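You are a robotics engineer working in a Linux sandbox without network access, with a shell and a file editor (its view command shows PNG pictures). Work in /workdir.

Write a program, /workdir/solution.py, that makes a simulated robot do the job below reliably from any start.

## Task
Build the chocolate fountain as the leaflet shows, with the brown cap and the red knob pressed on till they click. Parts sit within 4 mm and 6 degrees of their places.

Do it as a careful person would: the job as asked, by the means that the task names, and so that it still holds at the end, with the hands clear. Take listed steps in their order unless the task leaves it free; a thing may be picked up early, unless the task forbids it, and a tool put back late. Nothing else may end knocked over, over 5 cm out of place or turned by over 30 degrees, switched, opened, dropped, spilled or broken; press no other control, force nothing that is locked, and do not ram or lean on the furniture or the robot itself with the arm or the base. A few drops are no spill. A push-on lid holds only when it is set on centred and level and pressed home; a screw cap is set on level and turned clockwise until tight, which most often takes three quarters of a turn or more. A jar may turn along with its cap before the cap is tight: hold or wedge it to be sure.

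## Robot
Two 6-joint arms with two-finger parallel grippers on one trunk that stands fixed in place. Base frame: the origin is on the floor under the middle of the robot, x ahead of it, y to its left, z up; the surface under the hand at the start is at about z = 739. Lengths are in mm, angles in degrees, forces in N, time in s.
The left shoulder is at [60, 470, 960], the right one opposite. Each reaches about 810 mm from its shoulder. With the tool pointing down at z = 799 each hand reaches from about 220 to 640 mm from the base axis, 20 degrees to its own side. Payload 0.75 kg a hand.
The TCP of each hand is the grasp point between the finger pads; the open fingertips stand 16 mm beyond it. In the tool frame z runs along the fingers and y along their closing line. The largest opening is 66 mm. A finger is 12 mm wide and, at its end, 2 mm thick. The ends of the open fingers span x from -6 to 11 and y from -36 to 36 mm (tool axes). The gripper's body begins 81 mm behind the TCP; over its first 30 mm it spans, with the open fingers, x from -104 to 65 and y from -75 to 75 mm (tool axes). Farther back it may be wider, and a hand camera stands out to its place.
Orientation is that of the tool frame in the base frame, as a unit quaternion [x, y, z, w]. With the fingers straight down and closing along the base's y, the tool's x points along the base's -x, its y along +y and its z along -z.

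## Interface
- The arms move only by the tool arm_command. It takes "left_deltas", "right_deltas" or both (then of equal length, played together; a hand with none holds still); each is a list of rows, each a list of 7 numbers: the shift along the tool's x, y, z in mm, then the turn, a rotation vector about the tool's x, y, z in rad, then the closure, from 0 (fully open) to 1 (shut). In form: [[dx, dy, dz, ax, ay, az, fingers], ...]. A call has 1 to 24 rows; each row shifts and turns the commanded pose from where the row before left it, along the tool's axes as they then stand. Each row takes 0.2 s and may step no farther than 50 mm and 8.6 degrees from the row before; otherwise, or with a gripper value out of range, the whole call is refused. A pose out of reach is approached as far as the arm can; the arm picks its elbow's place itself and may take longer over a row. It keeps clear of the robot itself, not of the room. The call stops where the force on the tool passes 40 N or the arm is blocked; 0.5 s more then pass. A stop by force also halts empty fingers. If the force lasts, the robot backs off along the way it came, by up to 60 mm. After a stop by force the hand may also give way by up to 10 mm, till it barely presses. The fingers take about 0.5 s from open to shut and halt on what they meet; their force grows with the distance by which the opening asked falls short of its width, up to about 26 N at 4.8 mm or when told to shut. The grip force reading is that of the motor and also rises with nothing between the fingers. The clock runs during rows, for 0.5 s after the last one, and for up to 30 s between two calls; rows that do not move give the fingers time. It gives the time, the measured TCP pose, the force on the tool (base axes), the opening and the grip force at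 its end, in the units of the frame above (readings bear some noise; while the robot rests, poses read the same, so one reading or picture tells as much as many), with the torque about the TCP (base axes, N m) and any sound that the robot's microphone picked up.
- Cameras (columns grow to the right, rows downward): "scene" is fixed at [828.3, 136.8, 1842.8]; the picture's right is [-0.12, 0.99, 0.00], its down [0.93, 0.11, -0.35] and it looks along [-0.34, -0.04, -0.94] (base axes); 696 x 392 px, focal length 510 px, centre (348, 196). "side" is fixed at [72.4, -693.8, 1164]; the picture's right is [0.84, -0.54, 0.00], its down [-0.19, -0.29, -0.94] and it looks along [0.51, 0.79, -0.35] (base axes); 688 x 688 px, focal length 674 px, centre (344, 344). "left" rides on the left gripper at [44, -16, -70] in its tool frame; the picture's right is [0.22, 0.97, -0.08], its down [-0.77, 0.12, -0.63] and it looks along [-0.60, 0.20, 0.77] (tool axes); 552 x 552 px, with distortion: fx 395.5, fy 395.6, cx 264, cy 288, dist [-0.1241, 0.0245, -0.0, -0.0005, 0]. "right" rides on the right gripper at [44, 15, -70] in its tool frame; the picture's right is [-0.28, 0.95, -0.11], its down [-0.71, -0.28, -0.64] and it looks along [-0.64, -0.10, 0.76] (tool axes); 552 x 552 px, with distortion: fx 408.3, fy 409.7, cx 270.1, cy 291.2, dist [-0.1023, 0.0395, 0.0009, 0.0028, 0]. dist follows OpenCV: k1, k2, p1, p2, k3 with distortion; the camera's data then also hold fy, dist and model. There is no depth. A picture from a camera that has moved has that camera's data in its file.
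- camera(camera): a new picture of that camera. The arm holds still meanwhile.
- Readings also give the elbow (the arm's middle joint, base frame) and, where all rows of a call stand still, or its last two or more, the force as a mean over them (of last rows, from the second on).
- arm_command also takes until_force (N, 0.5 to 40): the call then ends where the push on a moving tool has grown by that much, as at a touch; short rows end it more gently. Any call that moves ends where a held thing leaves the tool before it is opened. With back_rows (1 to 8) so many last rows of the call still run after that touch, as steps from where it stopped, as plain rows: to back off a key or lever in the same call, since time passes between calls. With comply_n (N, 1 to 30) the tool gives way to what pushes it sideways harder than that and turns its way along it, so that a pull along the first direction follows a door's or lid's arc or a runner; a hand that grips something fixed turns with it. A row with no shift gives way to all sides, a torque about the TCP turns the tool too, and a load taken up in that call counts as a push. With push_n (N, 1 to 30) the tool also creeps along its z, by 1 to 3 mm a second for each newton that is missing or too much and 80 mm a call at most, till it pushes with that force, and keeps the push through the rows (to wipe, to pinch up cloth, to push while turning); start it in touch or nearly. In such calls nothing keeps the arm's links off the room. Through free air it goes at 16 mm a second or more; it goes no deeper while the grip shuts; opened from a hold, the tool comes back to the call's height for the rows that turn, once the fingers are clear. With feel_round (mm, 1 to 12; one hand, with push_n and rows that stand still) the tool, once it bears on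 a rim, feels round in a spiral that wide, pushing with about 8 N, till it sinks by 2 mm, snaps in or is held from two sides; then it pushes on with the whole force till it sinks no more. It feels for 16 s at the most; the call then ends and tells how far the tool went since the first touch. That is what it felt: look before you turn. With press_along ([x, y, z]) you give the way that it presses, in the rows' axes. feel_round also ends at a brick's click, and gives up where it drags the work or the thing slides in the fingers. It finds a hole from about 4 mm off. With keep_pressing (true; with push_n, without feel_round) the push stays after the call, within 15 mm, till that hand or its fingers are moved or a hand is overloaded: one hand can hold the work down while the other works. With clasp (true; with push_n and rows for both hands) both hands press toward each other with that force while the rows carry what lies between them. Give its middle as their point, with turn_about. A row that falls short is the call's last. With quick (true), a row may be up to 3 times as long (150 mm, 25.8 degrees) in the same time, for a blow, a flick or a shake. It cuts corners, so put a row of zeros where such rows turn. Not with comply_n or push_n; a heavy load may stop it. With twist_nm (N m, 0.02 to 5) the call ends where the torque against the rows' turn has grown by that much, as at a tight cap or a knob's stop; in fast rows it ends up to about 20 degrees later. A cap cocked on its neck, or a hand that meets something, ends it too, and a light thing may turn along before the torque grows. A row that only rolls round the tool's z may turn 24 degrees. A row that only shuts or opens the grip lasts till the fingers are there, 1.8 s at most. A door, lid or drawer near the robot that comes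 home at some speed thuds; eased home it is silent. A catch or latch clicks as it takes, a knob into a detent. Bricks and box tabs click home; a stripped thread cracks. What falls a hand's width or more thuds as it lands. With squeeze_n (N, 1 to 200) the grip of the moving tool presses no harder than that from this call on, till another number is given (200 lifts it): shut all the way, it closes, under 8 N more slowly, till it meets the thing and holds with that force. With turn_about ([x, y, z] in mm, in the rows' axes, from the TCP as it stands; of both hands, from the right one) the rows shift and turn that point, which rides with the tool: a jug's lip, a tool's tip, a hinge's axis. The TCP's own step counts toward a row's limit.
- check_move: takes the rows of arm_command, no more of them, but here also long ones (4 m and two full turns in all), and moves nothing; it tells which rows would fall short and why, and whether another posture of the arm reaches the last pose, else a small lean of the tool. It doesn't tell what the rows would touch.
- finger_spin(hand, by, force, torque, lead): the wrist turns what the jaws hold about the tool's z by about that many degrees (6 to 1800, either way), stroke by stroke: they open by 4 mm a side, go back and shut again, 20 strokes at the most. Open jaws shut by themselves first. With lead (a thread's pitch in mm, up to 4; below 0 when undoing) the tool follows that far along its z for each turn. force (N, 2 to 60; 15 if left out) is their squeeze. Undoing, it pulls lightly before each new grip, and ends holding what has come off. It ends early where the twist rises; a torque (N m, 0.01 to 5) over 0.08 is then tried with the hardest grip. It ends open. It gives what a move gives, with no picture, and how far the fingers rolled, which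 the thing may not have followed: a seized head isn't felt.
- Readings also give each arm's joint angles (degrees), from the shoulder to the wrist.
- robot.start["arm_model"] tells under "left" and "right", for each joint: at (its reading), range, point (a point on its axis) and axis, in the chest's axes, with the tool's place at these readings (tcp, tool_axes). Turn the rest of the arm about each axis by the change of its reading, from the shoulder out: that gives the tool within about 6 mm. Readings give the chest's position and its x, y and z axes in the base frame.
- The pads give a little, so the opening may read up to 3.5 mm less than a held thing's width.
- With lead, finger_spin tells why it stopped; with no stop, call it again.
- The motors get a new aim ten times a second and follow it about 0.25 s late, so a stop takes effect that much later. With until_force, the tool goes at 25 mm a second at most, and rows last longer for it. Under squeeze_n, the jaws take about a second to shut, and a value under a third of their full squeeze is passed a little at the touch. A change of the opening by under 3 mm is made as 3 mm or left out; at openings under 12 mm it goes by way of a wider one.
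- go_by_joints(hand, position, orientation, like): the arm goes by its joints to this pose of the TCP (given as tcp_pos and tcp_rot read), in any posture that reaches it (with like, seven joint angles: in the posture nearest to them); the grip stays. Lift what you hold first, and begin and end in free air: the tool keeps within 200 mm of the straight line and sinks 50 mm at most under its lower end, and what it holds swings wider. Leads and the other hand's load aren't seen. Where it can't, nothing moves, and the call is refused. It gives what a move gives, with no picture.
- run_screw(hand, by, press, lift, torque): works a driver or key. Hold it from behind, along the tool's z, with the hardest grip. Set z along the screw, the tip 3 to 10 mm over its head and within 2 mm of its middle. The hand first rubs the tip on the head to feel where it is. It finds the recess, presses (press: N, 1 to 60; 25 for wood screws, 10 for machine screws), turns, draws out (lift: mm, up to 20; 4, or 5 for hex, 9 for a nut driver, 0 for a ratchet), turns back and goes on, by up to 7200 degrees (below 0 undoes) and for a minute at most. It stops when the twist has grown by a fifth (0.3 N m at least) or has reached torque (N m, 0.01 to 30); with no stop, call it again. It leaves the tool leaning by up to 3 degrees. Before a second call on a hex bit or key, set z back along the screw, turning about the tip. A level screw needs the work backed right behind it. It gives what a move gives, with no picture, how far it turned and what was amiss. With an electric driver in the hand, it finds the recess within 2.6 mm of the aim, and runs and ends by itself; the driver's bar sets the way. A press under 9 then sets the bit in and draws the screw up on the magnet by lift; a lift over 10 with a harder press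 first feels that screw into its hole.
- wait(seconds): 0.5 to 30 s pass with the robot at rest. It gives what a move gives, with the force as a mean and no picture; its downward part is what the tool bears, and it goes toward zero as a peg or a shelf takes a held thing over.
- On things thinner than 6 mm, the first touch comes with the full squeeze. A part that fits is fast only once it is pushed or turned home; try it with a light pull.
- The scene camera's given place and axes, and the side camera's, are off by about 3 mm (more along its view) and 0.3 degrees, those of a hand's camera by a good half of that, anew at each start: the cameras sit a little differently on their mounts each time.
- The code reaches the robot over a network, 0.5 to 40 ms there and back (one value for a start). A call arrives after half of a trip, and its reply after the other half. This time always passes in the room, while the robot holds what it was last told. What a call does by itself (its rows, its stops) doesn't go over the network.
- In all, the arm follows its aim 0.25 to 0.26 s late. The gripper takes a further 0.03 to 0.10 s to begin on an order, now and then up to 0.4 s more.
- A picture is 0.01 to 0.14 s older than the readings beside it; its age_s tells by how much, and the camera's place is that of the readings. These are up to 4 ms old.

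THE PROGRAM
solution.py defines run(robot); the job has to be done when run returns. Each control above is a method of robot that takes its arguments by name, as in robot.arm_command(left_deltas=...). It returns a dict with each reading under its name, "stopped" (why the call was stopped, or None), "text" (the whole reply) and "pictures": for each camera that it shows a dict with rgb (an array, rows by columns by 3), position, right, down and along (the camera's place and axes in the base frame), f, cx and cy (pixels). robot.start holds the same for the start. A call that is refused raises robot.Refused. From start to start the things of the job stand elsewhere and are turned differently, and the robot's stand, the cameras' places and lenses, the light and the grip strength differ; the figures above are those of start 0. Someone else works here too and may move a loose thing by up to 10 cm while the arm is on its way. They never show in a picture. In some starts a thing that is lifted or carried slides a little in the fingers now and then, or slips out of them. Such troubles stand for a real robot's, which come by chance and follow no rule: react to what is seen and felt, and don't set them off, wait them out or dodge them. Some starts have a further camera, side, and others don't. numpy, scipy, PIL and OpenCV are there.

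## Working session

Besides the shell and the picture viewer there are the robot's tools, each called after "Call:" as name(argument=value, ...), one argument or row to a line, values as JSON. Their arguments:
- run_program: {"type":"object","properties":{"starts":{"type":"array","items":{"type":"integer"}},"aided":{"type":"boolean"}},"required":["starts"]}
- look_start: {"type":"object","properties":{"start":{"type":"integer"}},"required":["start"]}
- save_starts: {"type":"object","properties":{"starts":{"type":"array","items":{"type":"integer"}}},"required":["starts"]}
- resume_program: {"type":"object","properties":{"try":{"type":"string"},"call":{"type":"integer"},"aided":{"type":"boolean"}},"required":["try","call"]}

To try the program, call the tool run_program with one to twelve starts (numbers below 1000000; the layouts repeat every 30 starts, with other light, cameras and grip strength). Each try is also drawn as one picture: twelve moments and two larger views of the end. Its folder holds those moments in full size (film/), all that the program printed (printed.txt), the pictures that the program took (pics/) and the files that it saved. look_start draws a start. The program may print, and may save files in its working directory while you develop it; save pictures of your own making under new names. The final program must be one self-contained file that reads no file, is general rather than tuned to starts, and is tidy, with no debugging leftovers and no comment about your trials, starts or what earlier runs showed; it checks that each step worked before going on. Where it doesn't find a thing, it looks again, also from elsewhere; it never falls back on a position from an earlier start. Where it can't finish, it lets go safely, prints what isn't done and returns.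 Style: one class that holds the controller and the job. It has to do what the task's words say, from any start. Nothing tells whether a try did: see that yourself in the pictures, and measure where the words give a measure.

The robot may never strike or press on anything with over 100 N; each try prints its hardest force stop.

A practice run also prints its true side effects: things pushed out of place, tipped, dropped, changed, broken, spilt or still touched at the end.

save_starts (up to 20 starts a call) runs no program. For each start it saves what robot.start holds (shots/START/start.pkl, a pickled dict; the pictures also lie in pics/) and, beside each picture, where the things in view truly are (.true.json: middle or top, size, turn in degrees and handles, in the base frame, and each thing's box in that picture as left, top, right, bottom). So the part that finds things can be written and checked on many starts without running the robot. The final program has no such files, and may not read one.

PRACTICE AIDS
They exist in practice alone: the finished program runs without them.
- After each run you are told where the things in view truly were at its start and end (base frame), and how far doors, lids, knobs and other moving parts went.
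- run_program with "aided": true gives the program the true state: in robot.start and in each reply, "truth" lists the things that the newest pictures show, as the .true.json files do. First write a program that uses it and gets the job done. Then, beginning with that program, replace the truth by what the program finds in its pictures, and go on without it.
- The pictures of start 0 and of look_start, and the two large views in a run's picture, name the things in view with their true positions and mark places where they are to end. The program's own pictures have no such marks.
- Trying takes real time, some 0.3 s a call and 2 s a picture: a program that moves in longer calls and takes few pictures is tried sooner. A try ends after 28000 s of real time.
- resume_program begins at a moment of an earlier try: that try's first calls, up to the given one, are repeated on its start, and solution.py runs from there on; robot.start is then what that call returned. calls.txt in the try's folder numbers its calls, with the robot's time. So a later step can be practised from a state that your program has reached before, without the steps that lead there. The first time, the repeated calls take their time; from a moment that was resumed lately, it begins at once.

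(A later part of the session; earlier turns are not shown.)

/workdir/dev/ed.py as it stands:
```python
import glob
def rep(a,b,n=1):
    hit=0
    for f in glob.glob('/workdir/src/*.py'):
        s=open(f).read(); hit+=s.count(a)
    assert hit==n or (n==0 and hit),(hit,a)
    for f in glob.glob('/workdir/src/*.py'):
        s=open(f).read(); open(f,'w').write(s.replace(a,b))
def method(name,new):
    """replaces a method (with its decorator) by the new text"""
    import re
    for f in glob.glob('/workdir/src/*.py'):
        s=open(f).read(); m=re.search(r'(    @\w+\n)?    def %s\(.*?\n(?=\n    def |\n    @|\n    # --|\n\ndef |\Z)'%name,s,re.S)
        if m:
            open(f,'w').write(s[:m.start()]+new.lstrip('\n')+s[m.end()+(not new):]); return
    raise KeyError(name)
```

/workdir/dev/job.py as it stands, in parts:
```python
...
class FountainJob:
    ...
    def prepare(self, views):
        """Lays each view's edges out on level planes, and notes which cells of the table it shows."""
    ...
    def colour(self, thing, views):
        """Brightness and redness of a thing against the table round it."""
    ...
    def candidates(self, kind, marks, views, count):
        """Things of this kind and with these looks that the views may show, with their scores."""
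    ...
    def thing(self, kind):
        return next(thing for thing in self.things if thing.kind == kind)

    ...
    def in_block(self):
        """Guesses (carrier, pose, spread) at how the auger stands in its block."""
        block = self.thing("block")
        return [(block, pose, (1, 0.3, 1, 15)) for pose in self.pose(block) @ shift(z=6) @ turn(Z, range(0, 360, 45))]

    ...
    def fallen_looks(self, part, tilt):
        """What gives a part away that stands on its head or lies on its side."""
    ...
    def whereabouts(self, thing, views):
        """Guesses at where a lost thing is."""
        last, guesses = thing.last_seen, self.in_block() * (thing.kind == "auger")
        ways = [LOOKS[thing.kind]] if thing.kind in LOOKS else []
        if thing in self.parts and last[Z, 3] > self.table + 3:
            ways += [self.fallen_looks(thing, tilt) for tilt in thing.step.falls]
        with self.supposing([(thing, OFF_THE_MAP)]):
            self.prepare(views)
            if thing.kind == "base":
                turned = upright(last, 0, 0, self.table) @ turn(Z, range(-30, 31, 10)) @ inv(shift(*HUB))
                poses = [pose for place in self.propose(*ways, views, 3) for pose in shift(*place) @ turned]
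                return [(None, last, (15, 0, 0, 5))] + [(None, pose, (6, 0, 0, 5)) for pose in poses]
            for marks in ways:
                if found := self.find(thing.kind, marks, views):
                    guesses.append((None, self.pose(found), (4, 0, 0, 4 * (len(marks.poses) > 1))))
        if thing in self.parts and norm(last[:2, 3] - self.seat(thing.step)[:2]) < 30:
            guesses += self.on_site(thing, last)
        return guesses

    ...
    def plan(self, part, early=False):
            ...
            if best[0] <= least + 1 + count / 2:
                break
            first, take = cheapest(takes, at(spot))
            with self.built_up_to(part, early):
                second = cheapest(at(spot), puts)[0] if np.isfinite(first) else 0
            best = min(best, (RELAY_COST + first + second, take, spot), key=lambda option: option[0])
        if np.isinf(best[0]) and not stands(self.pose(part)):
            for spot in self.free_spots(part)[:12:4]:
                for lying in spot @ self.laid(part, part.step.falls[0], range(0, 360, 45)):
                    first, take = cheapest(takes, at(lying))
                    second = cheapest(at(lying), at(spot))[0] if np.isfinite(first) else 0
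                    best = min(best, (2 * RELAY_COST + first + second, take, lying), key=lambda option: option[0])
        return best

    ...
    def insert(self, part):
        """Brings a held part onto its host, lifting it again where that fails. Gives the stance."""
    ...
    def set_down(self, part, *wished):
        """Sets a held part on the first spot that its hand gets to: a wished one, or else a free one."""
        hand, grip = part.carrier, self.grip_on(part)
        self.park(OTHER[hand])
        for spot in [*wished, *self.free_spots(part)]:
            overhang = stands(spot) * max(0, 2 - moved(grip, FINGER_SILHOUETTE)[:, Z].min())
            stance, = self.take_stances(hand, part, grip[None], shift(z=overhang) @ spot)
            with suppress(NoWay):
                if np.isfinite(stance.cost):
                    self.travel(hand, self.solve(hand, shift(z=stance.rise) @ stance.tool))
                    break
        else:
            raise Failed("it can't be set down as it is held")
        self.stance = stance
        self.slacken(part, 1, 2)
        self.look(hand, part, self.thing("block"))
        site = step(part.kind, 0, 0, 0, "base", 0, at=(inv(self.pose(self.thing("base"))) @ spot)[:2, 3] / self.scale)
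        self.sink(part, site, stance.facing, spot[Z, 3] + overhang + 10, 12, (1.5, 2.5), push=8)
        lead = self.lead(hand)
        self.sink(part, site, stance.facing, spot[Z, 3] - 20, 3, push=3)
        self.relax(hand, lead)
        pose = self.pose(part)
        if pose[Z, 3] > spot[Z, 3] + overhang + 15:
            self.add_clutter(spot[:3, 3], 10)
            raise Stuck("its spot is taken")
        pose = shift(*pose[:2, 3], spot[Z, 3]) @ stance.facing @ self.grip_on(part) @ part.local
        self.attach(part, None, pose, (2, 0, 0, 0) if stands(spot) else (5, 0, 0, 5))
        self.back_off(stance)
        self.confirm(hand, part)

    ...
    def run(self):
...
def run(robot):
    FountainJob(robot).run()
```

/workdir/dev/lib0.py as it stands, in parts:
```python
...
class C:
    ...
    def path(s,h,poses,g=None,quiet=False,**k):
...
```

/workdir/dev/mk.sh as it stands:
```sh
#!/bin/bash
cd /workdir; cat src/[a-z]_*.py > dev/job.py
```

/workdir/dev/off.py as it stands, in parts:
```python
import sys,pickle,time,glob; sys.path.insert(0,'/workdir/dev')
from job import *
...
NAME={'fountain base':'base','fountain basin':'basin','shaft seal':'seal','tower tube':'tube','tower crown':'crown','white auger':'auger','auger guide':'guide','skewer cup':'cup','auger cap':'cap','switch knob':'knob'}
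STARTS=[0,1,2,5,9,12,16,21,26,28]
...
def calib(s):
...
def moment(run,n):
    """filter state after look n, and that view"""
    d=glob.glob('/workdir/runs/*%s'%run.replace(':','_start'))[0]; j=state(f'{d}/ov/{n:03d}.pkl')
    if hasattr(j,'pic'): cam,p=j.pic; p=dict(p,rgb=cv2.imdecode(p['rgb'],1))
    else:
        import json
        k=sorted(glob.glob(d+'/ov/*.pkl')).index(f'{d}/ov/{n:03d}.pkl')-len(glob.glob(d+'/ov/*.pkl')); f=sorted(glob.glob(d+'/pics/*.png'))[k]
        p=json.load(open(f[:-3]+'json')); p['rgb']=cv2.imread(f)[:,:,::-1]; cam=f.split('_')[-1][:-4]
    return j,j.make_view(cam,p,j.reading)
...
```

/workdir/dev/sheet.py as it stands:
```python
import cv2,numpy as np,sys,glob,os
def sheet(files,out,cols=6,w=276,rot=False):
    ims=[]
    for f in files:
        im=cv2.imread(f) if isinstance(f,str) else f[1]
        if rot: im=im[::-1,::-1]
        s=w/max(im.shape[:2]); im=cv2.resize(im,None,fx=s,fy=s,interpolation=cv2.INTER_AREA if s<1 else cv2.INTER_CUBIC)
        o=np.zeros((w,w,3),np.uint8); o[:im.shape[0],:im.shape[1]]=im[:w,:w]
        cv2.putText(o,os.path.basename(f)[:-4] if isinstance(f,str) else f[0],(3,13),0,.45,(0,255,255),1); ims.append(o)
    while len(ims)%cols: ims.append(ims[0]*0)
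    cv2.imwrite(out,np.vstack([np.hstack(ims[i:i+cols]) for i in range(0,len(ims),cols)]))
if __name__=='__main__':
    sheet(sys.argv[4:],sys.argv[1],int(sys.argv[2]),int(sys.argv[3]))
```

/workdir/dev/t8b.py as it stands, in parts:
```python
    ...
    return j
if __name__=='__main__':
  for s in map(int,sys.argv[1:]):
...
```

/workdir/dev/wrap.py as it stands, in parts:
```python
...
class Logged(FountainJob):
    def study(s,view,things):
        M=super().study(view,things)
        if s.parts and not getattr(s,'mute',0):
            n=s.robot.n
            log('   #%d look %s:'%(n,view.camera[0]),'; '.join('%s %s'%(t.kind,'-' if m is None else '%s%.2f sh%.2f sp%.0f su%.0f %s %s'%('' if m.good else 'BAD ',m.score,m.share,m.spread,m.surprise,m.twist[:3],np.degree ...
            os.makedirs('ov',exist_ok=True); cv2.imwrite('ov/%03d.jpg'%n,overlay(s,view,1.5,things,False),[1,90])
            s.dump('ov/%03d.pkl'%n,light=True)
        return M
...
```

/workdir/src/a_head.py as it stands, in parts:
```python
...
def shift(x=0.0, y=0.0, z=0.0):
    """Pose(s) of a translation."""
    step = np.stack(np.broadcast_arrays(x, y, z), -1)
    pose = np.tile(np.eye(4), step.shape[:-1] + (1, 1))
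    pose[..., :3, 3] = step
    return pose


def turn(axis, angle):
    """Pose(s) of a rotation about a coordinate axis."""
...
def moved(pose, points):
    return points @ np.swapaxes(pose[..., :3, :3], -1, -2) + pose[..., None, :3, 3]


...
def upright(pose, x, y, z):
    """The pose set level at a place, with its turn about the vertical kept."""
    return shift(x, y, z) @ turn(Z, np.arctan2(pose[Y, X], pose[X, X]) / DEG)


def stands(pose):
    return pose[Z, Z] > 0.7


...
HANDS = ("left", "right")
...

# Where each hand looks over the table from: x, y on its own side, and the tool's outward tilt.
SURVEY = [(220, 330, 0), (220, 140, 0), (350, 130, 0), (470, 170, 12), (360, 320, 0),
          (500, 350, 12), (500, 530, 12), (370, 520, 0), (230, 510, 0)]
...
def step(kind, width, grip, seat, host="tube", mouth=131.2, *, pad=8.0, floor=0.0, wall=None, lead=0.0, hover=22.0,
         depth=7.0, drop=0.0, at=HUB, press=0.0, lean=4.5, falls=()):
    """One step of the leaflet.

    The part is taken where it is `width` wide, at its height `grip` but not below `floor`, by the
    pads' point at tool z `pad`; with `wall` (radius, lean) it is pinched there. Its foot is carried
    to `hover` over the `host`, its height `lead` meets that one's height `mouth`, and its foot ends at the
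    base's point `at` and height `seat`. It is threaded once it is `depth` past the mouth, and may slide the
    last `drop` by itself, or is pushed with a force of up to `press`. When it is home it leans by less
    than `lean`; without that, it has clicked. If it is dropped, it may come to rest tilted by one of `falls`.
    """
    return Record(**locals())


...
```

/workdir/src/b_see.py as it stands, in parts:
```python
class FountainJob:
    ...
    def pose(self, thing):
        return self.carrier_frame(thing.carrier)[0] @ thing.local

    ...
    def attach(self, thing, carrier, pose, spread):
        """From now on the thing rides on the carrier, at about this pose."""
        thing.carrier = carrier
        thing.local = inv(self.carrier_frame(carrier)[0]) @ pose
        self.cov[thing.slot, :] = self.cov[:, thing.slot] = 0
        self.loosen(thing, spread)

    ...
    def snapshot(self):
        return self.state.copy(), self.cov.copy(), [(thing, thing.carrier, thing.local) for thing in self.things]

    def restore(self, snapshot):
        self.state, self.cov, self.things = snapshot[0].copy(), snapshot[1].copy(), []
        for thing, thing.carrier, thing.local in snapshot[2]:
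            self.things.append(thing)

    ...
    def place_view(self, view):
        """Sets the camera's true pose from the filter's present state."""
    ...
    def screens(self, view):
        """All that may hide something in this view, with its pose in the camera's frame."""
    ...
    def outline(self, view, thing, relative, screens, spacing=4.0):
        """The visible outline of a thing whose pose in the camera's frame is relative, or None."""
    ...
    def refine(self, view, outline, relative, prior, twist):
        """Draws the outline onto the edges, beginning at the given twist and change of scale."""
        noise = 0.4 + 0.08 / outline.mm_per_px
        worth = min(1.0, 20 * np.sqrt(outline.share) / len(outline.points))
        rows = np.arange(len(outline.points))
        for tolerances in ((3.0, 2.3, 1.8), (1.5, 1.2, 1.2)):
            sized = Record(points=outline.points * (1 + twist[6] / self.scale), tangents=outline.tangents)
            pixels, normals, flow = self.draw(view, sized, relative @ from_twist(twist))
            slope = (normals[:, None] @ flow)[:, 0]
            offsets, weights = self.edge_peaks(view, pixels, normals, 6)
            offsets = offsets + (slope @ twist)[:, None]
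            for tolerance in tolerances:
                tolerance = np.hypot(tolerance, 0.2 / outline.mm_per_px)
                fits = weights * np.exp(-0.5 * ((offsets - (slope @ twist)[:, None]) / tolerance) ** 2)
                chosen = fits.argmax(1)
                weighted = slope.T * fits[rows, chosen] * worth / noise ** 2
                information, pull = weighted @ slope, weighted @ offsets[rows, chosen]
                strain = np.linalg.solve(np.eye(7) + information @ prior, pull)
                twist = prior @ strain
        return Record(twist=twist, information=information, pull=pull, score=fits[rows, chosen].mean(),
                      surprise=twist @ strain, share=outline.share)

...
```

Call:
run_program(
  starts=[122,123,125,126],
  aided=true,
)

```text
start 122: the program ran to its end; ended at 354 s after 233 calls; force stops 0; side effects: none; picture: runs/044_start122/film.png
truly, at the start (base frame, mm): fountain base middle [463.0, -12.0, 788.0], turned -180.0 degrees; fountain basin middle [417.0, 218.0, 761.0], turned -169.0 degrees; shaft seal middle [278.0, 436.0, 749.0], turned 39.0 degrees; tower tube middle [573.0, 245.0, 809.0], turned 10.0 degrees; long spacer middle [409.0, 426.0, 761.0], turned -147.0 degrees; large tier middle [456.0, -260.0, 758.0], turned -110.0 degrees; short spacer middle [588.0, 442.0, 756.0], turned -38.0 degrees; medium tier middle [391.0, -410.0, 758.0], turned 159.0 degrees; short spacer middle [665.0, 243.0, 756.0], turned -117.0 degrees; small tier middle [667.0, -382.0, 758.0], turned -42.0 degrees; tower crown middle [690.0, -492.0, 757.0], turned 53.0 degrees; white auger middle [559.0, 159.0, 834.0], turned 103.0 degrees; auger guide middle [290.0, -114.0, 759.0], turned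 -15.0 degrees; skewer cup middle [597.0, -217.0, 778.0], turned 22.0 degrees; auger cap middle [315.0, 9.0, 754.0], turned -1.0 degrees; switch knob middle [309.0, -172.0, 752.0], turned 27.0 degrees
truly, at the end (base frame, mm): fountain base middle [463.0, -12.0, 788.0], turned -180.0 degrees; fountain basin middle [508.0, -13.0, 822.0], turned 116.0 degrees; shaft seal middle [508.0, -13.0, 833.0], turned -123.0 degrees; tower tube middle [573.0, 245.0, 809.0], turned 10.0 degrees; long spacer middle [409.0, 426.0, 761.0], turned -147.0 degrees; large tier middle [456.0, -260.0, 758.0], turned -110.0 degrees; medium tier middle [391.0, -410.0, 758.0], turned 159.0 degrees; short spacer middle [665.0, 243.0, 756.0], turned -117.0 degrees; small tier middle [667.0, -382.0, 758.0], turned -42.0 degrees; tower crown middle [690.0, -492.0, 757.0], turned 53.0 degrees; white auger middle [559.0, 159.0, 834.0], turned 103.0 degrees; auger guide middle [290.0, -114.0, 759.0], turned -15.0 degrees; skewer cup middle [597.0, -217.0, 778.0], turned 22.0 degrees; auger cap middle [315.0, 9.0, 754.0], turned -1.0 degrees; switch knob middle [309.0, -172.0, 752.0], turned 27.0 degrees; basket rack middle [366.0, 633.0, 767.0], turned -89.0 degrees
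The short spacer: it is not between the fingers.
Stopped: the short spacer is not to be found. Not done: seal, tube, long spacer, large tier, short spacer, medium tier, short spacer, small tier, crown, auger, guide, cap, cup, knob.
CHECK off 549.8 0 crown tilt 19.5 1 seal unseen clicks 0

start 123: the program ran to its end; ended at 1441 s after 1146 calls; force stops 0; side effects: none; picture: runs/044_start123/film.png
truly, at the start (base frame, mm): fountain base middle [450.0, 20.0, 775.0], turned -78.0 degrees; fountain basin middle [342.0, 251.0, 748.0], turned 1.0 degrees; shaft seal middle [453.0, 440.0, 737.0], turned 172.0 degrees; tower tube middle [617.0, 322.0, 795.0], turned 1.0 degrees; long spacer middle [380.0, 362.0, 748.0], turned 56.0 degrees; large tier middle [590.0, -291.0, 746.0], turned -143.0 degrees; short spacer middle [534.0, 263.0, 744.0], turned -107.0 degrees; medium tier middle [444.0, -261.0, 746.0], turned 15.0 degrees; short spacer middle [460.0, 182.0, 744.0], turned -73.0 degrees; small tier middle [586.0, -424.0, 746.0], turned -168.0 degrees; tower crown middle [477.0, -399.0, 744.0], turned -168.0 degrees; white auger middle [580.0, 182.0, 819.0], turned -29.0 degrees; auger guide middle [512.0, 363.0, 746.0], turned -19.0 degrees; skewer cup middle [717.0, -384.0, 765.0], turned -83.0 degrees; auger cap middle [313.0, -93.0, 742.0], turned 44.0 degrees; switch knob middle [576.0, 91.0, 740.0], turned -93.0 degrees
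truly, at the end (base frame, mm): fountain base middle [450.0, 20.0, 775.0], turned -78.0 degrees; fountain basin middle [440.0, 63.0, 808.0], turned 29.0 degrees; shaft seal middle [440.0, 63.0, 800.0], turned -168.0 degrees; large tier middle [440.0, 64.0, 840.0], turned -41.0 degrees; medium tier middle [441.0, 63.0, 875.0], turned 142.0 degrees; small tier middle [441.0, 64.0, 911.0], turned -30.0 degrees; tower crown middle [441.0, 63.0, 937.0], turned -8.0 degrees; auger guide middle [441.0, 64.0, 940.0], turned -67.0 degrees; skewer cup middle [498.0, -49.0, 774.0], turned 16.0 degrees; auger cap middle [441.0, 64.0, 968.0], turned -42.0 degrees; switch knob middle [430.0, -65.0, 763.0], turned -7.0 degrees; basket rack middle [336.0, 659.0, 757.0], turned -86.0 degrees; egg basket middle [502.0, 516.0, 782.0], turned -143.0 degrees; egg basket middle [526.0, 599.0, 782.0], turned 112.0 degrees; egg basket middle [473.0, 666.0, 782.0], turned -86.0 degrees
The short spacer: it is not between the fingers.
The tube: it is not between the fingers.
The long spacer: it is not between the fingers.
The crown: it is not between the fingers.
The guide: it is not between the fingers.
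The cap: it is not between the fingers.
The cup: it is not between the fingers.
CHECK off 1.5 180 cup tilt 1.1 180 short spacer unseen clicks 2

start 125: the program ran to its end; ended at 344 s after 244 calls; force stops 0; side effects: none; picture: runs/044_start125/film.png
truly, at the start (base frame, mm): fountain base middle [460.0, -32.0, 778.0], turned -80.0 degrees; fountain basin middle [385.0, 193.0, 751.0], turned -75.0 degrees; shaft seal middle [343.0, 382.0, 739.0], turned -23.0 degrees; tower tube middle [575.0, 191.0, 800.0], turned -140.0 degrees; long spacer middle [663.0, -337.0, 751.0], turned -166.0 degrees; large tier middle [357.0, -277.0, 748.0], turned 149.0 degrees; short spacer middle [406.0, 335.0, 746.0], turned -99.0 degrees; medium tier middle [445.0, -416.0, 748.0], turned -177.0 degrees; short spacer middle [476.0, 441.0, 746.0], turned 42.0 degrees; small tier middle [475.0, -240.0, 748.0], turned 121.0 degrees; tower crown middle [617.0, 316.0, 747.0], turned -25.0 degrees; white auger middle [732.0, 416.0, 824.0], turned 39.0 degrees; auger guide middle [332.0, 9.0, 749.0], turned 0.0 degrees; skewer cup middle [499.0, -325.0, 768.0], turned -40.0 degrees; auger cap middle [574.0, -51.0, 744.0], turned -82.0 degrees; switch knob middle [320.0, -149.0, 743.0], turned 166.0 degrees
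truly, at the end (base frame, mm): fountain base middle [460.0, -32.0, 778.0], turned -80.0 degrees; fountain basin middle [453.0, 12.0, 812.0], turned -124.0 degrees; shaft seal middle [453.0, 13.0, 822.0], turned 165.0 degrees; tower tube middle [575.0, 191.0, 800.0], turned -140.0 degrees; long spacer middle [663.0, -337.0, 751.0], turned -166.0 degrees; large tier middle [357.0, -277.0, 748.0], turned 149.0 degrees; short spacer middle [406.0, 335.0, 746.0], turned -99.0 degrees; medium tier middle [445.0, -416.0, 748.0], turned -177.0 degrees; short spacer middle [438.0, 375.0, 757.0], turned -124.0 degrees; small tier middle [475.0, -240.0, 748.0], turned 121.0 degrees; tower crown middle [617.0, 316.0, 747.0], turned -25.0 degrees; white auger middle [732.0, 416.0, 824.0], turned 39.0 degrees; auger guide middle [332.0, 9.0, 749.0], turned 0.0 degrees; skewer cup middle [499.0, -325.0, 768.0], turned -40.0 degrees; auger cap middle [329.0, 61.0, 744.0], turned -88.0 degrees; switch knob middle [320.0, -149.0, 743.0], turned 166.0 degrees
The short spacer: it is not between the fingers.
The short spacer: it is not where it was.
The short spacer: it is not where it was.
The short spacer: it is not where it was.
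The short spacer: it is not where it was.
The short spacer: it is not where it was.
Stopped: it has gone wrong too often. Not done: seal, tube, long spacer, large tier, short spacer, medium tier, short spacer, small tier, crown, auger, guide, cap, cup, knob.
CHECK off 495.6 0 auger tilt 18.2 1 seal unseen clicks 0

start 126: the program ran to its end; ended at 1225 s after 897 calls; force stops 0; side effects: fo guide is still touched; picture: runs/044_start126/film.png
truly, at the start (base frame, mm): fountain base middle [473.0, -55.0, 777.0], turned -97.0 degrees; fountain basin middle [393.0, 255.0, 748.0], turned -95.0 degrees; shaft seal middle [432.0, 500.0, 736.0], turned 135.0 degrees; tower tube middle [549.0, 437.0, 799.0], turned 33.0 degrees; long spacer middle [616.0, 296.0, 748.0], turned -94.0 degrees; large tier middle [370.0, -285.0, 746.0], turned -73.0 degrees; short spacer middle [356.0, -433.0, 744.0], turned 109.0 degrees; medium tier middle [512.0, -268.0, 746.0], turned 15.0 degrees; short spacer middle [408.0, 378.0, 744.0], turned -85.0 degrees; small tier middle [491.0, -380.0, 746.0], turned -159.0 degrees; tower crown middle [692.0, 204.0, 744.0], turned 88.0 degrees; white auger middle [560.0, 151.0, 824.0], turned 56.0 degrees; auger guide middle [345.0, 68.0, 746.0], turned 51.0 degrees; skewer cup middle [623.0, -337.0, 766.0], turned 24.0 degrees; auger cap middle [351.0, -15.0, 742.0], turned -154.0 degrees; switch knob middle [311.0, -79.0, 740.0], turned -163.0 degrees
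truly, at the end (base frame, mm): fountain base middle [473.0, -55.0, 777.0], turned -97.0 degrees; fountain basin middle [479.0, -8.0, 812.0], turned 180.0 degrees; tower tube middle [478.0, -8.0, 877.0], turned 139.0 degrees; long spacer middle [479.0, -7.0, 831.0], turned -91.0 degrees; large tier middle [478.0, -7.0, 847.0], turned 43.0 degrees; short spacer middle [478.0, -7.0, 911.0], turned -71.0 degrees; medium tier middle [478.0, -8.0, 884.0], turned 136.0 degrees; small tier middle [478.0, -7.0, 922.0], turned -34.0 degrees; tower crown middle [478.0, -7.0, 950.0], turned 16.0 degrees; white auger middle [478.0, -9.0, 896.0], turned 98.0 degrees; skewer cup middle [623.0, -337.0, 766.0], turned 24.0 degrees; auger cap middle [351.0, -15.0, 742.0], turned -154.0 degrees; switch knob middle [311.0, -79.0, 740.0], turned -163.0 degrees; basket rack middle [386.0, 690.0, 754.0], turned -93.0 degrees; egg basket middle [541.0, 543.0, 777.0], turned -137.0 degrees
The short spacer: it is not between the fingers.
The tube: it is not between the fingers.
The long spacer: it is not between the fingers.
The crown: it is not between the fingers.
The crown: it is not where it was.
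The guide: it is not between the fingers.
The guide: the guide is not where it was.
Stopped: no hand can bring it to its place. Not done: guide, cap, cup, knob.
CHECK off 911.7 0 guide tilt 0.6 0 basin unseen clicks 0
```

```bash
cd /workdir && cat > dev/dl.sh <<'EOF'
#!/bin/bash
# dl.sh RUN : drops and how they were found
for f in /workdir/runs/$1*/log.txt; do echo $f; awk '/^DROP/{print; d=1} /^LOCATE/{l=1; if($0!=p)print; p=$0} l&&/-> likeliest/{printf "%s",$0} l&&/TRUE/{print; l=0} /^  LOSE/&&!/between/{print}' $f | sed 's/  */ /g; s/yaw [0-9]* //' | cut -c1-170; done
EOF
chmod +x dev/dl.sh; dev/dl.sh 044
```

```text
/workdir/runs/044_start122/log.txt
DROP short spacer 12 23 [ 549.3 185.2 1028. ]
LOCATE @152 short spacer
/workdir/runs/044_start123/log.txt
DROP short spacer 4 19 [515. 264. 858.]
LOCATE @177 short spacer
 -> likeliest 0.76 TRUE short spacer [ 8.5 229.8 0.4] tilt 180 est [ 9.4 230.4 0. ] tilt 0.0
DROP tube 6 15 [523.9 220. 968.6]
LOCATE @269 tube
 LOSE @273 short spacer 
 -> likeliest 0.66 TRUE tube [ 40.6 262. -43.8] tilt 93 est [ 41.4 262.8 -43.7] tilt 93.7
LOCATE @275 short spacer
 -> likeliest 0.80 TRUE short spacer [-70.3 100.3 0.4] tilt 180 est [-69.8 100.4 0. ] tilt 0.0
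DROP long spacer 10 33 [379.6 280. 835.4]
LOCATE @346 long spacer
 -> likeliest 0.80 TRUE long spacer [-87.9 255.8 0.2] tilt 0 est [-86.1 256.4 -0. ] tilt 0.0
DROP crown 4 23 [ 486. -363.5 835.4]
LOCATE @692 crown
 -> likeliest 0.83 TRUE crown [ 26.1 -475. -0.1] tilt 0 est [ 24.4 -475.7 -0. ] tilt 0.0
DROP guide 11 20 [ 532.1 204.4 1033.6]
LOCATE @856 guide
 -> likeliest 0.87 TRUE guide [ 95.6 209.1 0.1] tilt 0 est [ 97.2 209. -0. ] tilt 0.0
DROP cap 4 14 [334.5 -73.3 893.6]
LOCATE @929 cap
 -> likeliest 0.85 TRUE cap [-172.9 -70.8 0.2] tilt 90 est [-173.1 -70.6 0.3] tilt 90.0
DROP cup 4 13 [ 670.1 -262.1 865.1]
LOCATE @1009 cup
 -> likeliest 0.79 TRUE cup [ 177. -324.2 -14. ] tilt 91 est [ 173.7 -324.6 -13.7] tilt 90.0
/workdir/runs/044_start125/log.txt
DROP short spacer 8 23 [539.4 329.6 894.4]
LOCATE @181 short spacer
 -> likeliest 0.59 TRUE short spacer [-14.1 363.6 11.1] tilt 90 est [ 32.6 647.8 -0. ] tilt 0.0
 LOSE @191 short spacer it is not where it was
LOCATE @191 short spacer
 -> likeliest 0.54 -> likeliest 0.60 TRUE short spacer [-14.1 363.6 11.1] tilt 90 est [ 31.1 649.7 0. ] tilt 0.0
 LOSE @203 short spacer it is not where it was
LOCATE @203 short spacer
 -> likeliest 0.55 TRUE short spacer [-14.1 363.5 11.1] tilt 90 est [ 29.8 648.1 -0. ] tilt 0.0
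 LOSE @215 short spacer it is not where it was
LOCATE @215 short spacer
 -> likeliest 0.60 TRUE short spacer [-14.1 363.5 11.1] tilt 90 est [ 31.4 649.6 0. ] tilt 0.0
 LOSE @227 short spacer it is not where it was
LOCATE @227 short spacer
 -> likeliest 0.54 -> likeliest 0.62 TRUE short spacer [-14.1 363.5 11.1] tilt 90 est [ 31.4 649.6 0. ] tilt 0.0
 LOSE @239 short spacer it is not where it was
/workdir/runs/044_start126/log.txt
DROP short spacer 6 25 [ 413.3 -371.7 851.4]
LOCATE @146 short spacer
 -> likeliest 0.85 TRUE short spacer [-124.9 -355. 0.6] tilt 0 est [-126.2 -354.4 -0. ] tilt 0.0
DROP tube 4 25 [569.9 406.6 917.2]
LOCATE @242 tube
 -> likeliest 0.65 TRUE tube [-23.1 466.7 -43.3] tilt 93 est [-22.3 463.8 -43.7] tilt 93.7
DROP long spacer 4 22 [613.3 259. 877.6]
LOCATE @315 long spacer
 -> likeliest 0.82 TRUE long spacer [112.8 284.3 0.1] tilt 0 est [113.6 284.2 0. ] tilt 0.0
DROP crown 21 40 [ 477.6 154.5 1128.4]
LOCATE @674 crown
 -> likeliest 0.82 TRUE crown [-90. 270.6 5.9] tilt 179 est [-95.7 269.5 -0. ] tilt 180.0
 LOSE @707 crown it is not where it was
LOCATE @707 crown
 -> likeliest 0.83 TRUE crown [-85.1 178.5 11.7] tilt 81 est [-84.8 179.3 12.9] tilt 80.2
DROP guide 8 23 [348.5 89.7 965. ]
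LOCATE @838 guide
 -> likeliest 0.39 -> likeliest 0.39 -> likeliest 0.33 -> likeliest 0.27 -> likeliest 0.44 -> likeliest 0.43 -> likeliest 0.45 -> likeliest 0.45 -> likeliest 0.62 TRUE gu
 LOSE @886 guide 
LOCATE @886 guide
 -> likeliest 0.65 TRUE guide [-414. 109.7 -573.2] tilt 0 est [304.4 774.8 -0.5] tilt 112.3
```

```bash
cd /workdir && python3 dev/lg.py 044:126 836 842 | cut -c1-200; grep -n "MOVED" runs/044_start122/log.txt runs/044_start126/log.txt | cut -c1-160 | tail; python3 dev/lg.py 044:123 268 345 | cut -c1-230;  python3 dev/lg.py 044:126 680 712 | cut -c1-430; python3 - <<'EOF'
import cv2,numpy as np,glob
a=[cv2.imread(sorted(glob.glob(f'/workdir/runs/044_start{s}/pics/*scene.png'))[-1]) for s in (122,125,126)]
cv2.imwrite('/workdir/tmp/a.jpg',np.vstack([cv2.resize(x,(900,500)) for x in a]))
EOF
```

```text
LOSE @836 guide it is not between the fingers
STUCK in lose it is not between the fingers
STUCK in travel it is not between the fingers
STUCK in put it is not between the fingers
STUCK in install it is not between the fingers
LOCATE @838 guide #839 l:  #840 r:  #842 l: 
runs/044_start126/log.txt:483:  MOVED shaft seal [478.  -8. 817.] [478.  -8. 810.] 1

LOCATE @269 tube #270 l:  #271 r:  #273 l: 
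LOSE @273 short spacer #275 l:  -> likeliest 0.66
TRUE tube [40.6 262. -43.8] tilt 93 yaw 19 est [41.4 262.8 -43.7] tilt 93.7
LOCATE @275 short spacer #276 l:  #277 r:  #279 l:  #281 l:  -> likeliest 0.80
TRUE short spacer [-70.3 100.3 0.4] tilt 180 yaw 12 est [-69.8 100.4 0.] tilt 0.0
INSTALL @281 tube
TAKE @281 tube hand=left cost=0.94 drop=0.00 rise=35 gap=61.80 tilt=75 #284 l: tube 0.70 #287 l: tube 0.65
CLOSE_ON @290 left tube #292 l: tube 0.72 #294 l: tube 0.76
TRUE tube [37.5 259.9 -10.7] tilt 93 yaw 17 est [39.6 260.3 -10.5] tilt 92.7
PUT @294 tube #298 l: tube 0.60 -> likeliest 0.53 #300 r: tube 0.83 #301 l: tube 0.63 (26.6|-0.7,-4.6) (21.1|0.,-1.7) (16.7|-0.3,-1.3) (12.7|-0.3,0.6) #305 r: tube 0.82 #306 l: tube 0.60 #308 r: tube 0.83 #309 l: tube 0.60 (12.9|-
TRUE tube [0.2 0.8 75.4] tilt 0 yaw 21 est [0.1 0.5 74.8] tilt 0.3
TRUE tube [0.2 0.8 75.4] tilt 0 yaw 21 est [0.1 0.5 74.8] tilt 0.3
INSTALL @329 long spacer
TAKE @329 long spacer hand=left cost=0.48 drop=0.00 rise=35 gap=66.00 tilt=45 #333 l: long spacer 0.94 #335 l: long spacer 0.95
CLOSE_ON @337 left long spacer #339 l: long spacer 0.85 #341 l: long spacer 0.88
TRUE long spacer [-63. 310.7 35.4] tilt 0 yaw 26 est [-61.8 310.8 35.2] tilt 0.4
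PUT @341 long spacer
DROP long spacer 10 33 [379.6 280. 835.4]
LOSE @344 long spacer it is not between the fingers
STUCK in lose it is not between the fingers
STUCK in travel it is not between the fingers
STUCK in put it is not between the fingers
STUCK in install it is not between the fingers
 #680 l:  -> likeliest 0.82
TRUE crown [-90. 270.6 5.9] tilt 179 yaw 15 est [-95.7 269.5 -0.] tilt 180.0
INSTALL @680 crown
TAKE @680 crown hand=left cost=1.84 drop=0.00 rise=35 gap=66.00 tilt=135 #682 l: crown 0.90 #685 l: crown 0.94
CLOSE_ON @687 left crown #689 l: crown 0.93 #691 l: crown 0.95
TRUE crown [-94.8 268.7 33.1] tilt 178 yaw 16 est [-94.5 269.4 32.5] tilt 178.2
SET_DOWN @691 crown [399. 189. 756.2] #694 l: crown 0.91 sp3 su11 [-0.5 0.5 0.6] [0.6 -4.8]; block - (70.5|-0.2,5.8) (58.2|0.2,1.5) (47.7|-0.9,0.8) (35.9|0.4,-0.3) (33.7|-0.6,-0.6) (33.7|-0.6,-0.6) (31.0|0.7,-0.3) (27.3|-0.,-0.6) (24.3|0.9,-0.5) (23.0|-0.1,0.6 F5) (22.5|0.,0.6 F7) -> sink False #707 l: crown BAD 0.84 sp10 su35 [1.1 4.9 -1.] [-4.1 -0.1]
LOSE @707 crown it is not where it was
STUCK in lose it is not where it was
STUCK in set_down it is not where it was
STUCK in install it is not where it was
LOCATE @707 crown #708 l:  #709 r:  #712 l: 
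```

View /workdir/tmp/a.jpg

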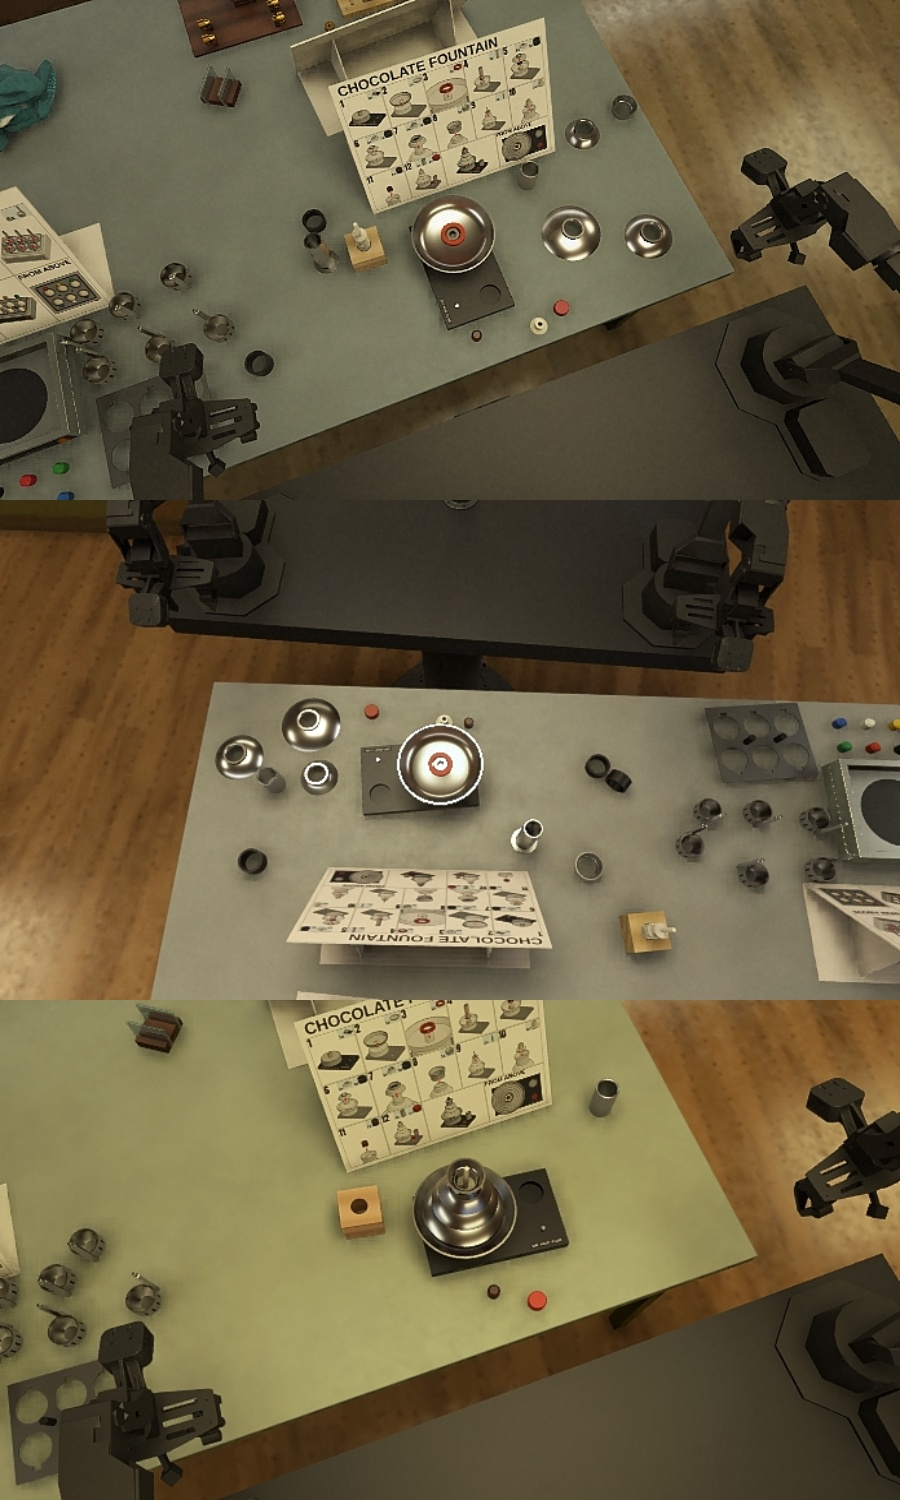

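```bash
cd /workdir && export OMP_NUM_THREADS=1; cat > dev/t50.py <<'EOF'
from off import *
def case(run,n0,ns,kind):
    d=glob.glob('/workdir/runs/*%s'%run.replace(':','_start'))[0]
    j,_=moment(run,ns[-1]); views=[moment(run,n)[1] for n in ns]
    part=[t for t in j.things if t.kind==kind and t.lost][0]
    T=[t for t in j.truth if NAME.get(t['name'],t['name'])==kind]; print([(t['centre'],t['tilt']) for t in T],'last',part.last_seen[:3,3])
    return j,views,part
if __name__=='__main__':
  for a in (('044:125',181,[182,183,185,187],'short spacer'),('044:123',1009,[1010,1011,1013,1015],'cup'),('044:123',929,[930,931,933,935],'cap')):
    import os
    d=glob.glob('/workdir/runs/*%s'%a[0].replace(':','_start'))[0]; ns=sorted(int(f[:-4]) for f in os.listdir(d+'/ov') if f.endswith('pkl')); ns=[n for n in ns if n>a[1]][:4]
    j,views,part=case(a[0],a[1],ns,a[3]); t0=time.time()
    G=j.whereabouts(part,views); print('time',time.time()-t0); snap=j.snapshot()
    G+=[(g[0],g[1]@shift(z=part.height*j.scale)@turn(X,180),g[2]) for g in G if abs(g[1][2,2])<.5]
    for g in G:
        j.restore(snap); j.attach(part,*g); M=[]
        for v in views:
            m=j.study(v,[part])[0]
            if m: M.append((m.score,m.share,len(j.outline(v,part,inv(v.pose)@j.pose(part),j.screens(v)).points)))
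        M=np.array(M); print(moved(j.pose(part),part.middle[None])[0],j.pose(part)[:3,2],'mean %.2f'%((M[:,0]*M[:,1]).sum()/(.05+M[:,1].sum())),'sum %.0f'%((M[:,0]-.45)*M[:,2]).sum(),M.T.round(2).tolist())
    j.restore(snap)
    if a[3]=='short spacer':
        j.prepare(views); L=j.fallen_looks(part,90)
        for c in j.candidates(part.kind,L,views,16): print(moved(j.pose(c),c.middle[None])[0],round(c.score,2),j.colour(c,views))
EOF
cd dev; python3 t50.py | cut -c1-220; cd ..; for r in 041 042; do dev/dl.sh $r | grep -o "likeliest.*TRUE [a-z ]*" | cut -c1-100; done
```

```text
[([406.0, 335.0, 746.0], 0), ([438.0, 375.0, 757.0], 90)] last [537.99 327.05 875.12]
time 0.22806024551391602
[402.49 329.05 760.73] 0.47 [0.38 1.04]
[ 448.05 -418.5   760.73] 0.5 [nan nan]
[ 364.05 -276.47  760.73] 0.49 [nan nan]
[439.95 374.53 760.73] 0.72 [0.3 1. ]
[536.46 544.03 760.73] 0.2 [nan nan]
[524.05 523.48 760.73] 0.34 [nan nan]
[706.   388.05 760.73] 0.5 [0.83 1.12]
[401.48 374.05 760.73] 0.45 [0.92 0.97]
[487.   101.55 760.73] 0.41 [0.8  1.01]
[833.01 451.95 760.73] 0.35 [0.98 1.01]
[562.04 565.03 760.73] 0.25 [nan nan]
[ 281.55 -483.5   760.73] 0.32 [1.44 0.76]
[ 280.45 -266.97  760.73] 0.32 [1.08 1.  ]
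[594.97 143.95 760.73] 0.35 [0.98 1.01]
[862.01 464.05 760.73] 0.36 [0.98 1.01]
[ 275.55 -328.49  760.73] 0.27 [1.02 0.99]
[([668.0, -363.0, 751.0], 91)] last [ 655.49 -256.74  784.05]
time 3.269589424133301
[ 659.97 -366.65  752.2 ] [ 0.98 -0.2   0.  ] mean 0.79 sum 74 [[0.87, 0.78, 0.81], [0.41, 1.0, 1.0], [54.0, 81.0, 67.0]]
[ 658.75 -366.52  752.28] [-0.98  0.2  -0.  ] mean 0.77 sum 86 [[0.86, 0.76, 0.78], [0.31, 1.0, 1.0], [54.0, 108.0, 89.0]]
[([274.0, -5.0, 742.0], 90)] last [328.79 -66.23 852.1 ]
time 1.9166033267974854
[267.82  -9.44 743.15] [0. 0. 1.] mean 0.75 sum 18 [[0.71, 0.9], [1.0, 0.47], [37.0, 18.0]]
[267.8   -8.01 743.11] [ 1.   -0.02  0.  ] mean 0.85 sum 29 [[0.88, 0.87], [1.0, 0.51], [46.0, 21.0]]
[266.31 -11.07 742.44] [ 0.  0. -1.] mean 0.68 sum 16 [[0.65, 0.81], [1.0, 0.49], [44.0, 21.0]]
[266.22 -11.   743.1 ] [-1.    0.05 -0.  ] mean 0.73 sum 15 [[0.75, 0.76], [1.0, 0.62], [31.0, 18.0]]
likeliest 0.68 TRUE crown 
likeliest 0.89 TRUE seal 
likeliest 0.87 TRUE short spacer 
likeliest 0.72 TRUE basin 
likeliest 0.87 TRUE knob 
likeliest 0.85 TRUE crown 
likeliest 0.84 TRUE knob 
likeliest 0.86 TRUE crown 
likeliest 0.91 TRUE knob 
```

```bash
cd /workdir && export OMP_NUM_THREADS=1; cat > tmp/e3.py <<'EOF'
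import sys,re; sys.path.insert(0,'/workdir/dev')
from ed import *
f='/workdir/src/a_head.py'; s=open(f).read()
s=re.sub(r', falls=\([^)]*\)','',s).replace(" If it is dropped, it may come to rest tilted by one of `falls`.","")
s=s.replace('''
# Where each hand looks over''','''# The tilts at which a dropped part may come to rest, other than upright.
FALLS = {"tube": (93.7,), "long spacer": (90,), "short spacer": (90,), "auger": (90,), "crown": (80.2, 180),
         "guide": (112.3, 180), "cap": (90, 180), "cup": (90, 180), "knob": (90, 180)}

# Where each hand looks over''')
open(f,'w').write(s)
rep('''        if thing in self.parts and last[Z, 3] > self.table + 3:
            ways += [self.fallen_looks(thing, tilt) for tilt in thing.step.falls]''','''        if last[Z, 3] > self.table + 3:
            ways += [self.fallen_looks(thing, tilt) for tilt in FALLS.get(thing.kind, ())]''')
rep("part.step.falls[0]","FALLS[part.kind][0]")
rep('''                    guesses.append((None, self.pose(found), (4, 0, 0, 4 * (len(marks.poses) > 1))))
''','''                    pose = self.pose(found)
                    middle = shift(*moved(pose, found.middle[None] * self.scale)[0])
                    for turned in middle @ turn(Z, [0] if abs(pose[Z, Z]) > 0.9 else [0, 180]) @ inv(middle) @ pose:
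                        guesses.append((None, turned, (4, 0, 0, 4 * (len(marks.poses) > 1))))
''')
rep("surprise=twist @ strain, share=outline.share)","surprise=twist @ strain, share=outline.share, count=len(rows))")
rep("(2, 0, 0, 0) if stands(spot) else (5, 0, 0, 5))","(2, 0, 0, 0) if stands(spot) else (6, 1, 1, 8))")
EOF
python3 tmp/e3.py; dev/mk.sh; cat > dev/t51.py <<'EOF'
from off import *
for s in STARTS[int(sys.argv[1])::2]:
    j,views,T=calib(s); H=[v for v in views if v.camera in HANDS]; j.parts=[]
    for kind in ('crown','guide','cap','cup','knob','short spacer'):
        part=j.thing(kind); P=j.pose(part); snap0=j.snapshot()
        def sh(v):
            j.place_view(v); o=j.outline(v,part,inv(v.pose)@P,j.screens(v)); return o.share/o.mm_per_px if o else 0
        V=sorted(H,key=sh)[::-1][:2]; part.last_seen=shift(z=40)@P
        G=j.whereabouts(part,V); snap=j.snapshot(); out=[]
        for g in G:
            j.restore(snap); j.attach(part,*g); M=[m for v in V for m in j.study(v,[part]) if m]
            sc=sum(m.score*m.share for m in M)/(.05+sum(m.share for m in M)); n=sum(m.count for m in M)
            out.append('%d d%.0f %.2f/%.1f'%(np.degrees(np.arccos(np.clip(g[1][2,2],-1,1))),norm(moved(j.pose(part),part.middle[None])[0][:2]-P[:2,3]),sc,(sc-.45)*n**.5))
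        print(' ',kind,' | '.join(out)); j.restore(snap0)
EOF
cd dev; (python3 t51.py 0 > ../tmp/o0 2>&1 & python3 t51.py 1 > ../tmp/o1 2>&1; wait); cat ../tmp/o0 ../tmp/o1 | grep -v '^[0-9]' | sort | cut -c1-150
```

```text
                                     ~~~~~~~~~~~~~^^
                                     ~~~~~~~~~~~~~^^
    G=j.whereabouts(part,V); snap=j.snapshot(); out=[]
    G=j.whereabouts(part,V); snap=j.snapshot(); out=[]
    block = self.thing("block")
    block = self.thing("block")
    last, guesses = thing.last_seen, self.in_block() * (thing.kind == "auger")
    last, guesses = thing.last_seen, self.in_block() * (thing.kind == "auger")
    return next(thing for thing in self.things if thing.kind == kind)
    return next(thing for thing in self.things if thing.kind == kind)
  File "/workdir/dev/job.py", line 1019, in in_block
  File "/workdir/dev/job.py", line 1019, in in_block
  File "/workdir/dev/job.py", line 1047, in whereabouts
  File "/workdir/dev/job.py", line 1047, in whereabouts
  File "/workdir/dev/job.py", line 929, in thing
  File "/workdir/dev/job.py", line 929, in thing
  File "/workdir/dev/t51.py", line 9, in <module>
  File "/workdir/dev/t51.py", line 9, in <module>
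StopIteration
StopIteration
Traceback (most recent call last):
Traceback (most recent call last):
```

```bash
cd /workdir && export OMP_NUM_THREADS=1; python3 - <<'EOF'
import sys; sys.path.insert(0,'/workdir/dev')
from ed import *
rep('self.in_block() * (thing.kind == "auger")','self.in_block() if thing.kind == "auger" else []')
EOF
dev/mk.sh; cd dev; (python3 t51.py 0 > ../tmp/o0 2>&1 & python3 t51.py 1 > ../tmp/o1 2>&1; wait); cat ../tmp/o0 ../tmp/o1 | grep -v '^[0-9]' | sort | cut -c1-150
```

```text
                  ^^^^^^^^^
                  ^^^^^^^^^
             ~~~~~~~~~~~~~~~~~^^^^^^^^^^^^^
             ~~~~~~~~~~~~~~~~~^^^^^^^^^^^^^
    G=j.whereabouts(part,V); snap=j.snapshot(); out=[]
    G=j.whereabouts(part,V); snap=j.snapshot(); out=[]
    return looks((part.step.width / 2, part.radius), slides=np.linspace(-0.5, 0.5, 15) * part.height,
    return looks((part.step.width / 2, part.radius), slides=np.linspace(-0.5, 0.5, 15) * part.height,
    ways += [self.fallen_looks(thing, tilt) for tilt in FALLS.get(thing.kind, ())]
    ways += [self.fallen_looks(thing, tilt) for tilt in FALLS.get(thing.kind, ())]
  File "/workdir/dev/job.py", line 1042, in fallen_looks
  File "/workdir/dev/job.py", line 1042, in fallen_looks
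  File "/workdir/dev/job.py", line 1050, in whereabouts
  File "/workdir/dev/job.py", line 1050, in whereabouts
  File "/workdir/dev/t51.py", line 9, in <module>
  File "/workdir/dev/t51.py", line 9, in <module>
AttributeError: 'Thing' object has no attribute 'step'
AttributeError: 'Thing' object has no attribute 'step'
Traceback (most recent call last):
Traceback (most recent call last):
```

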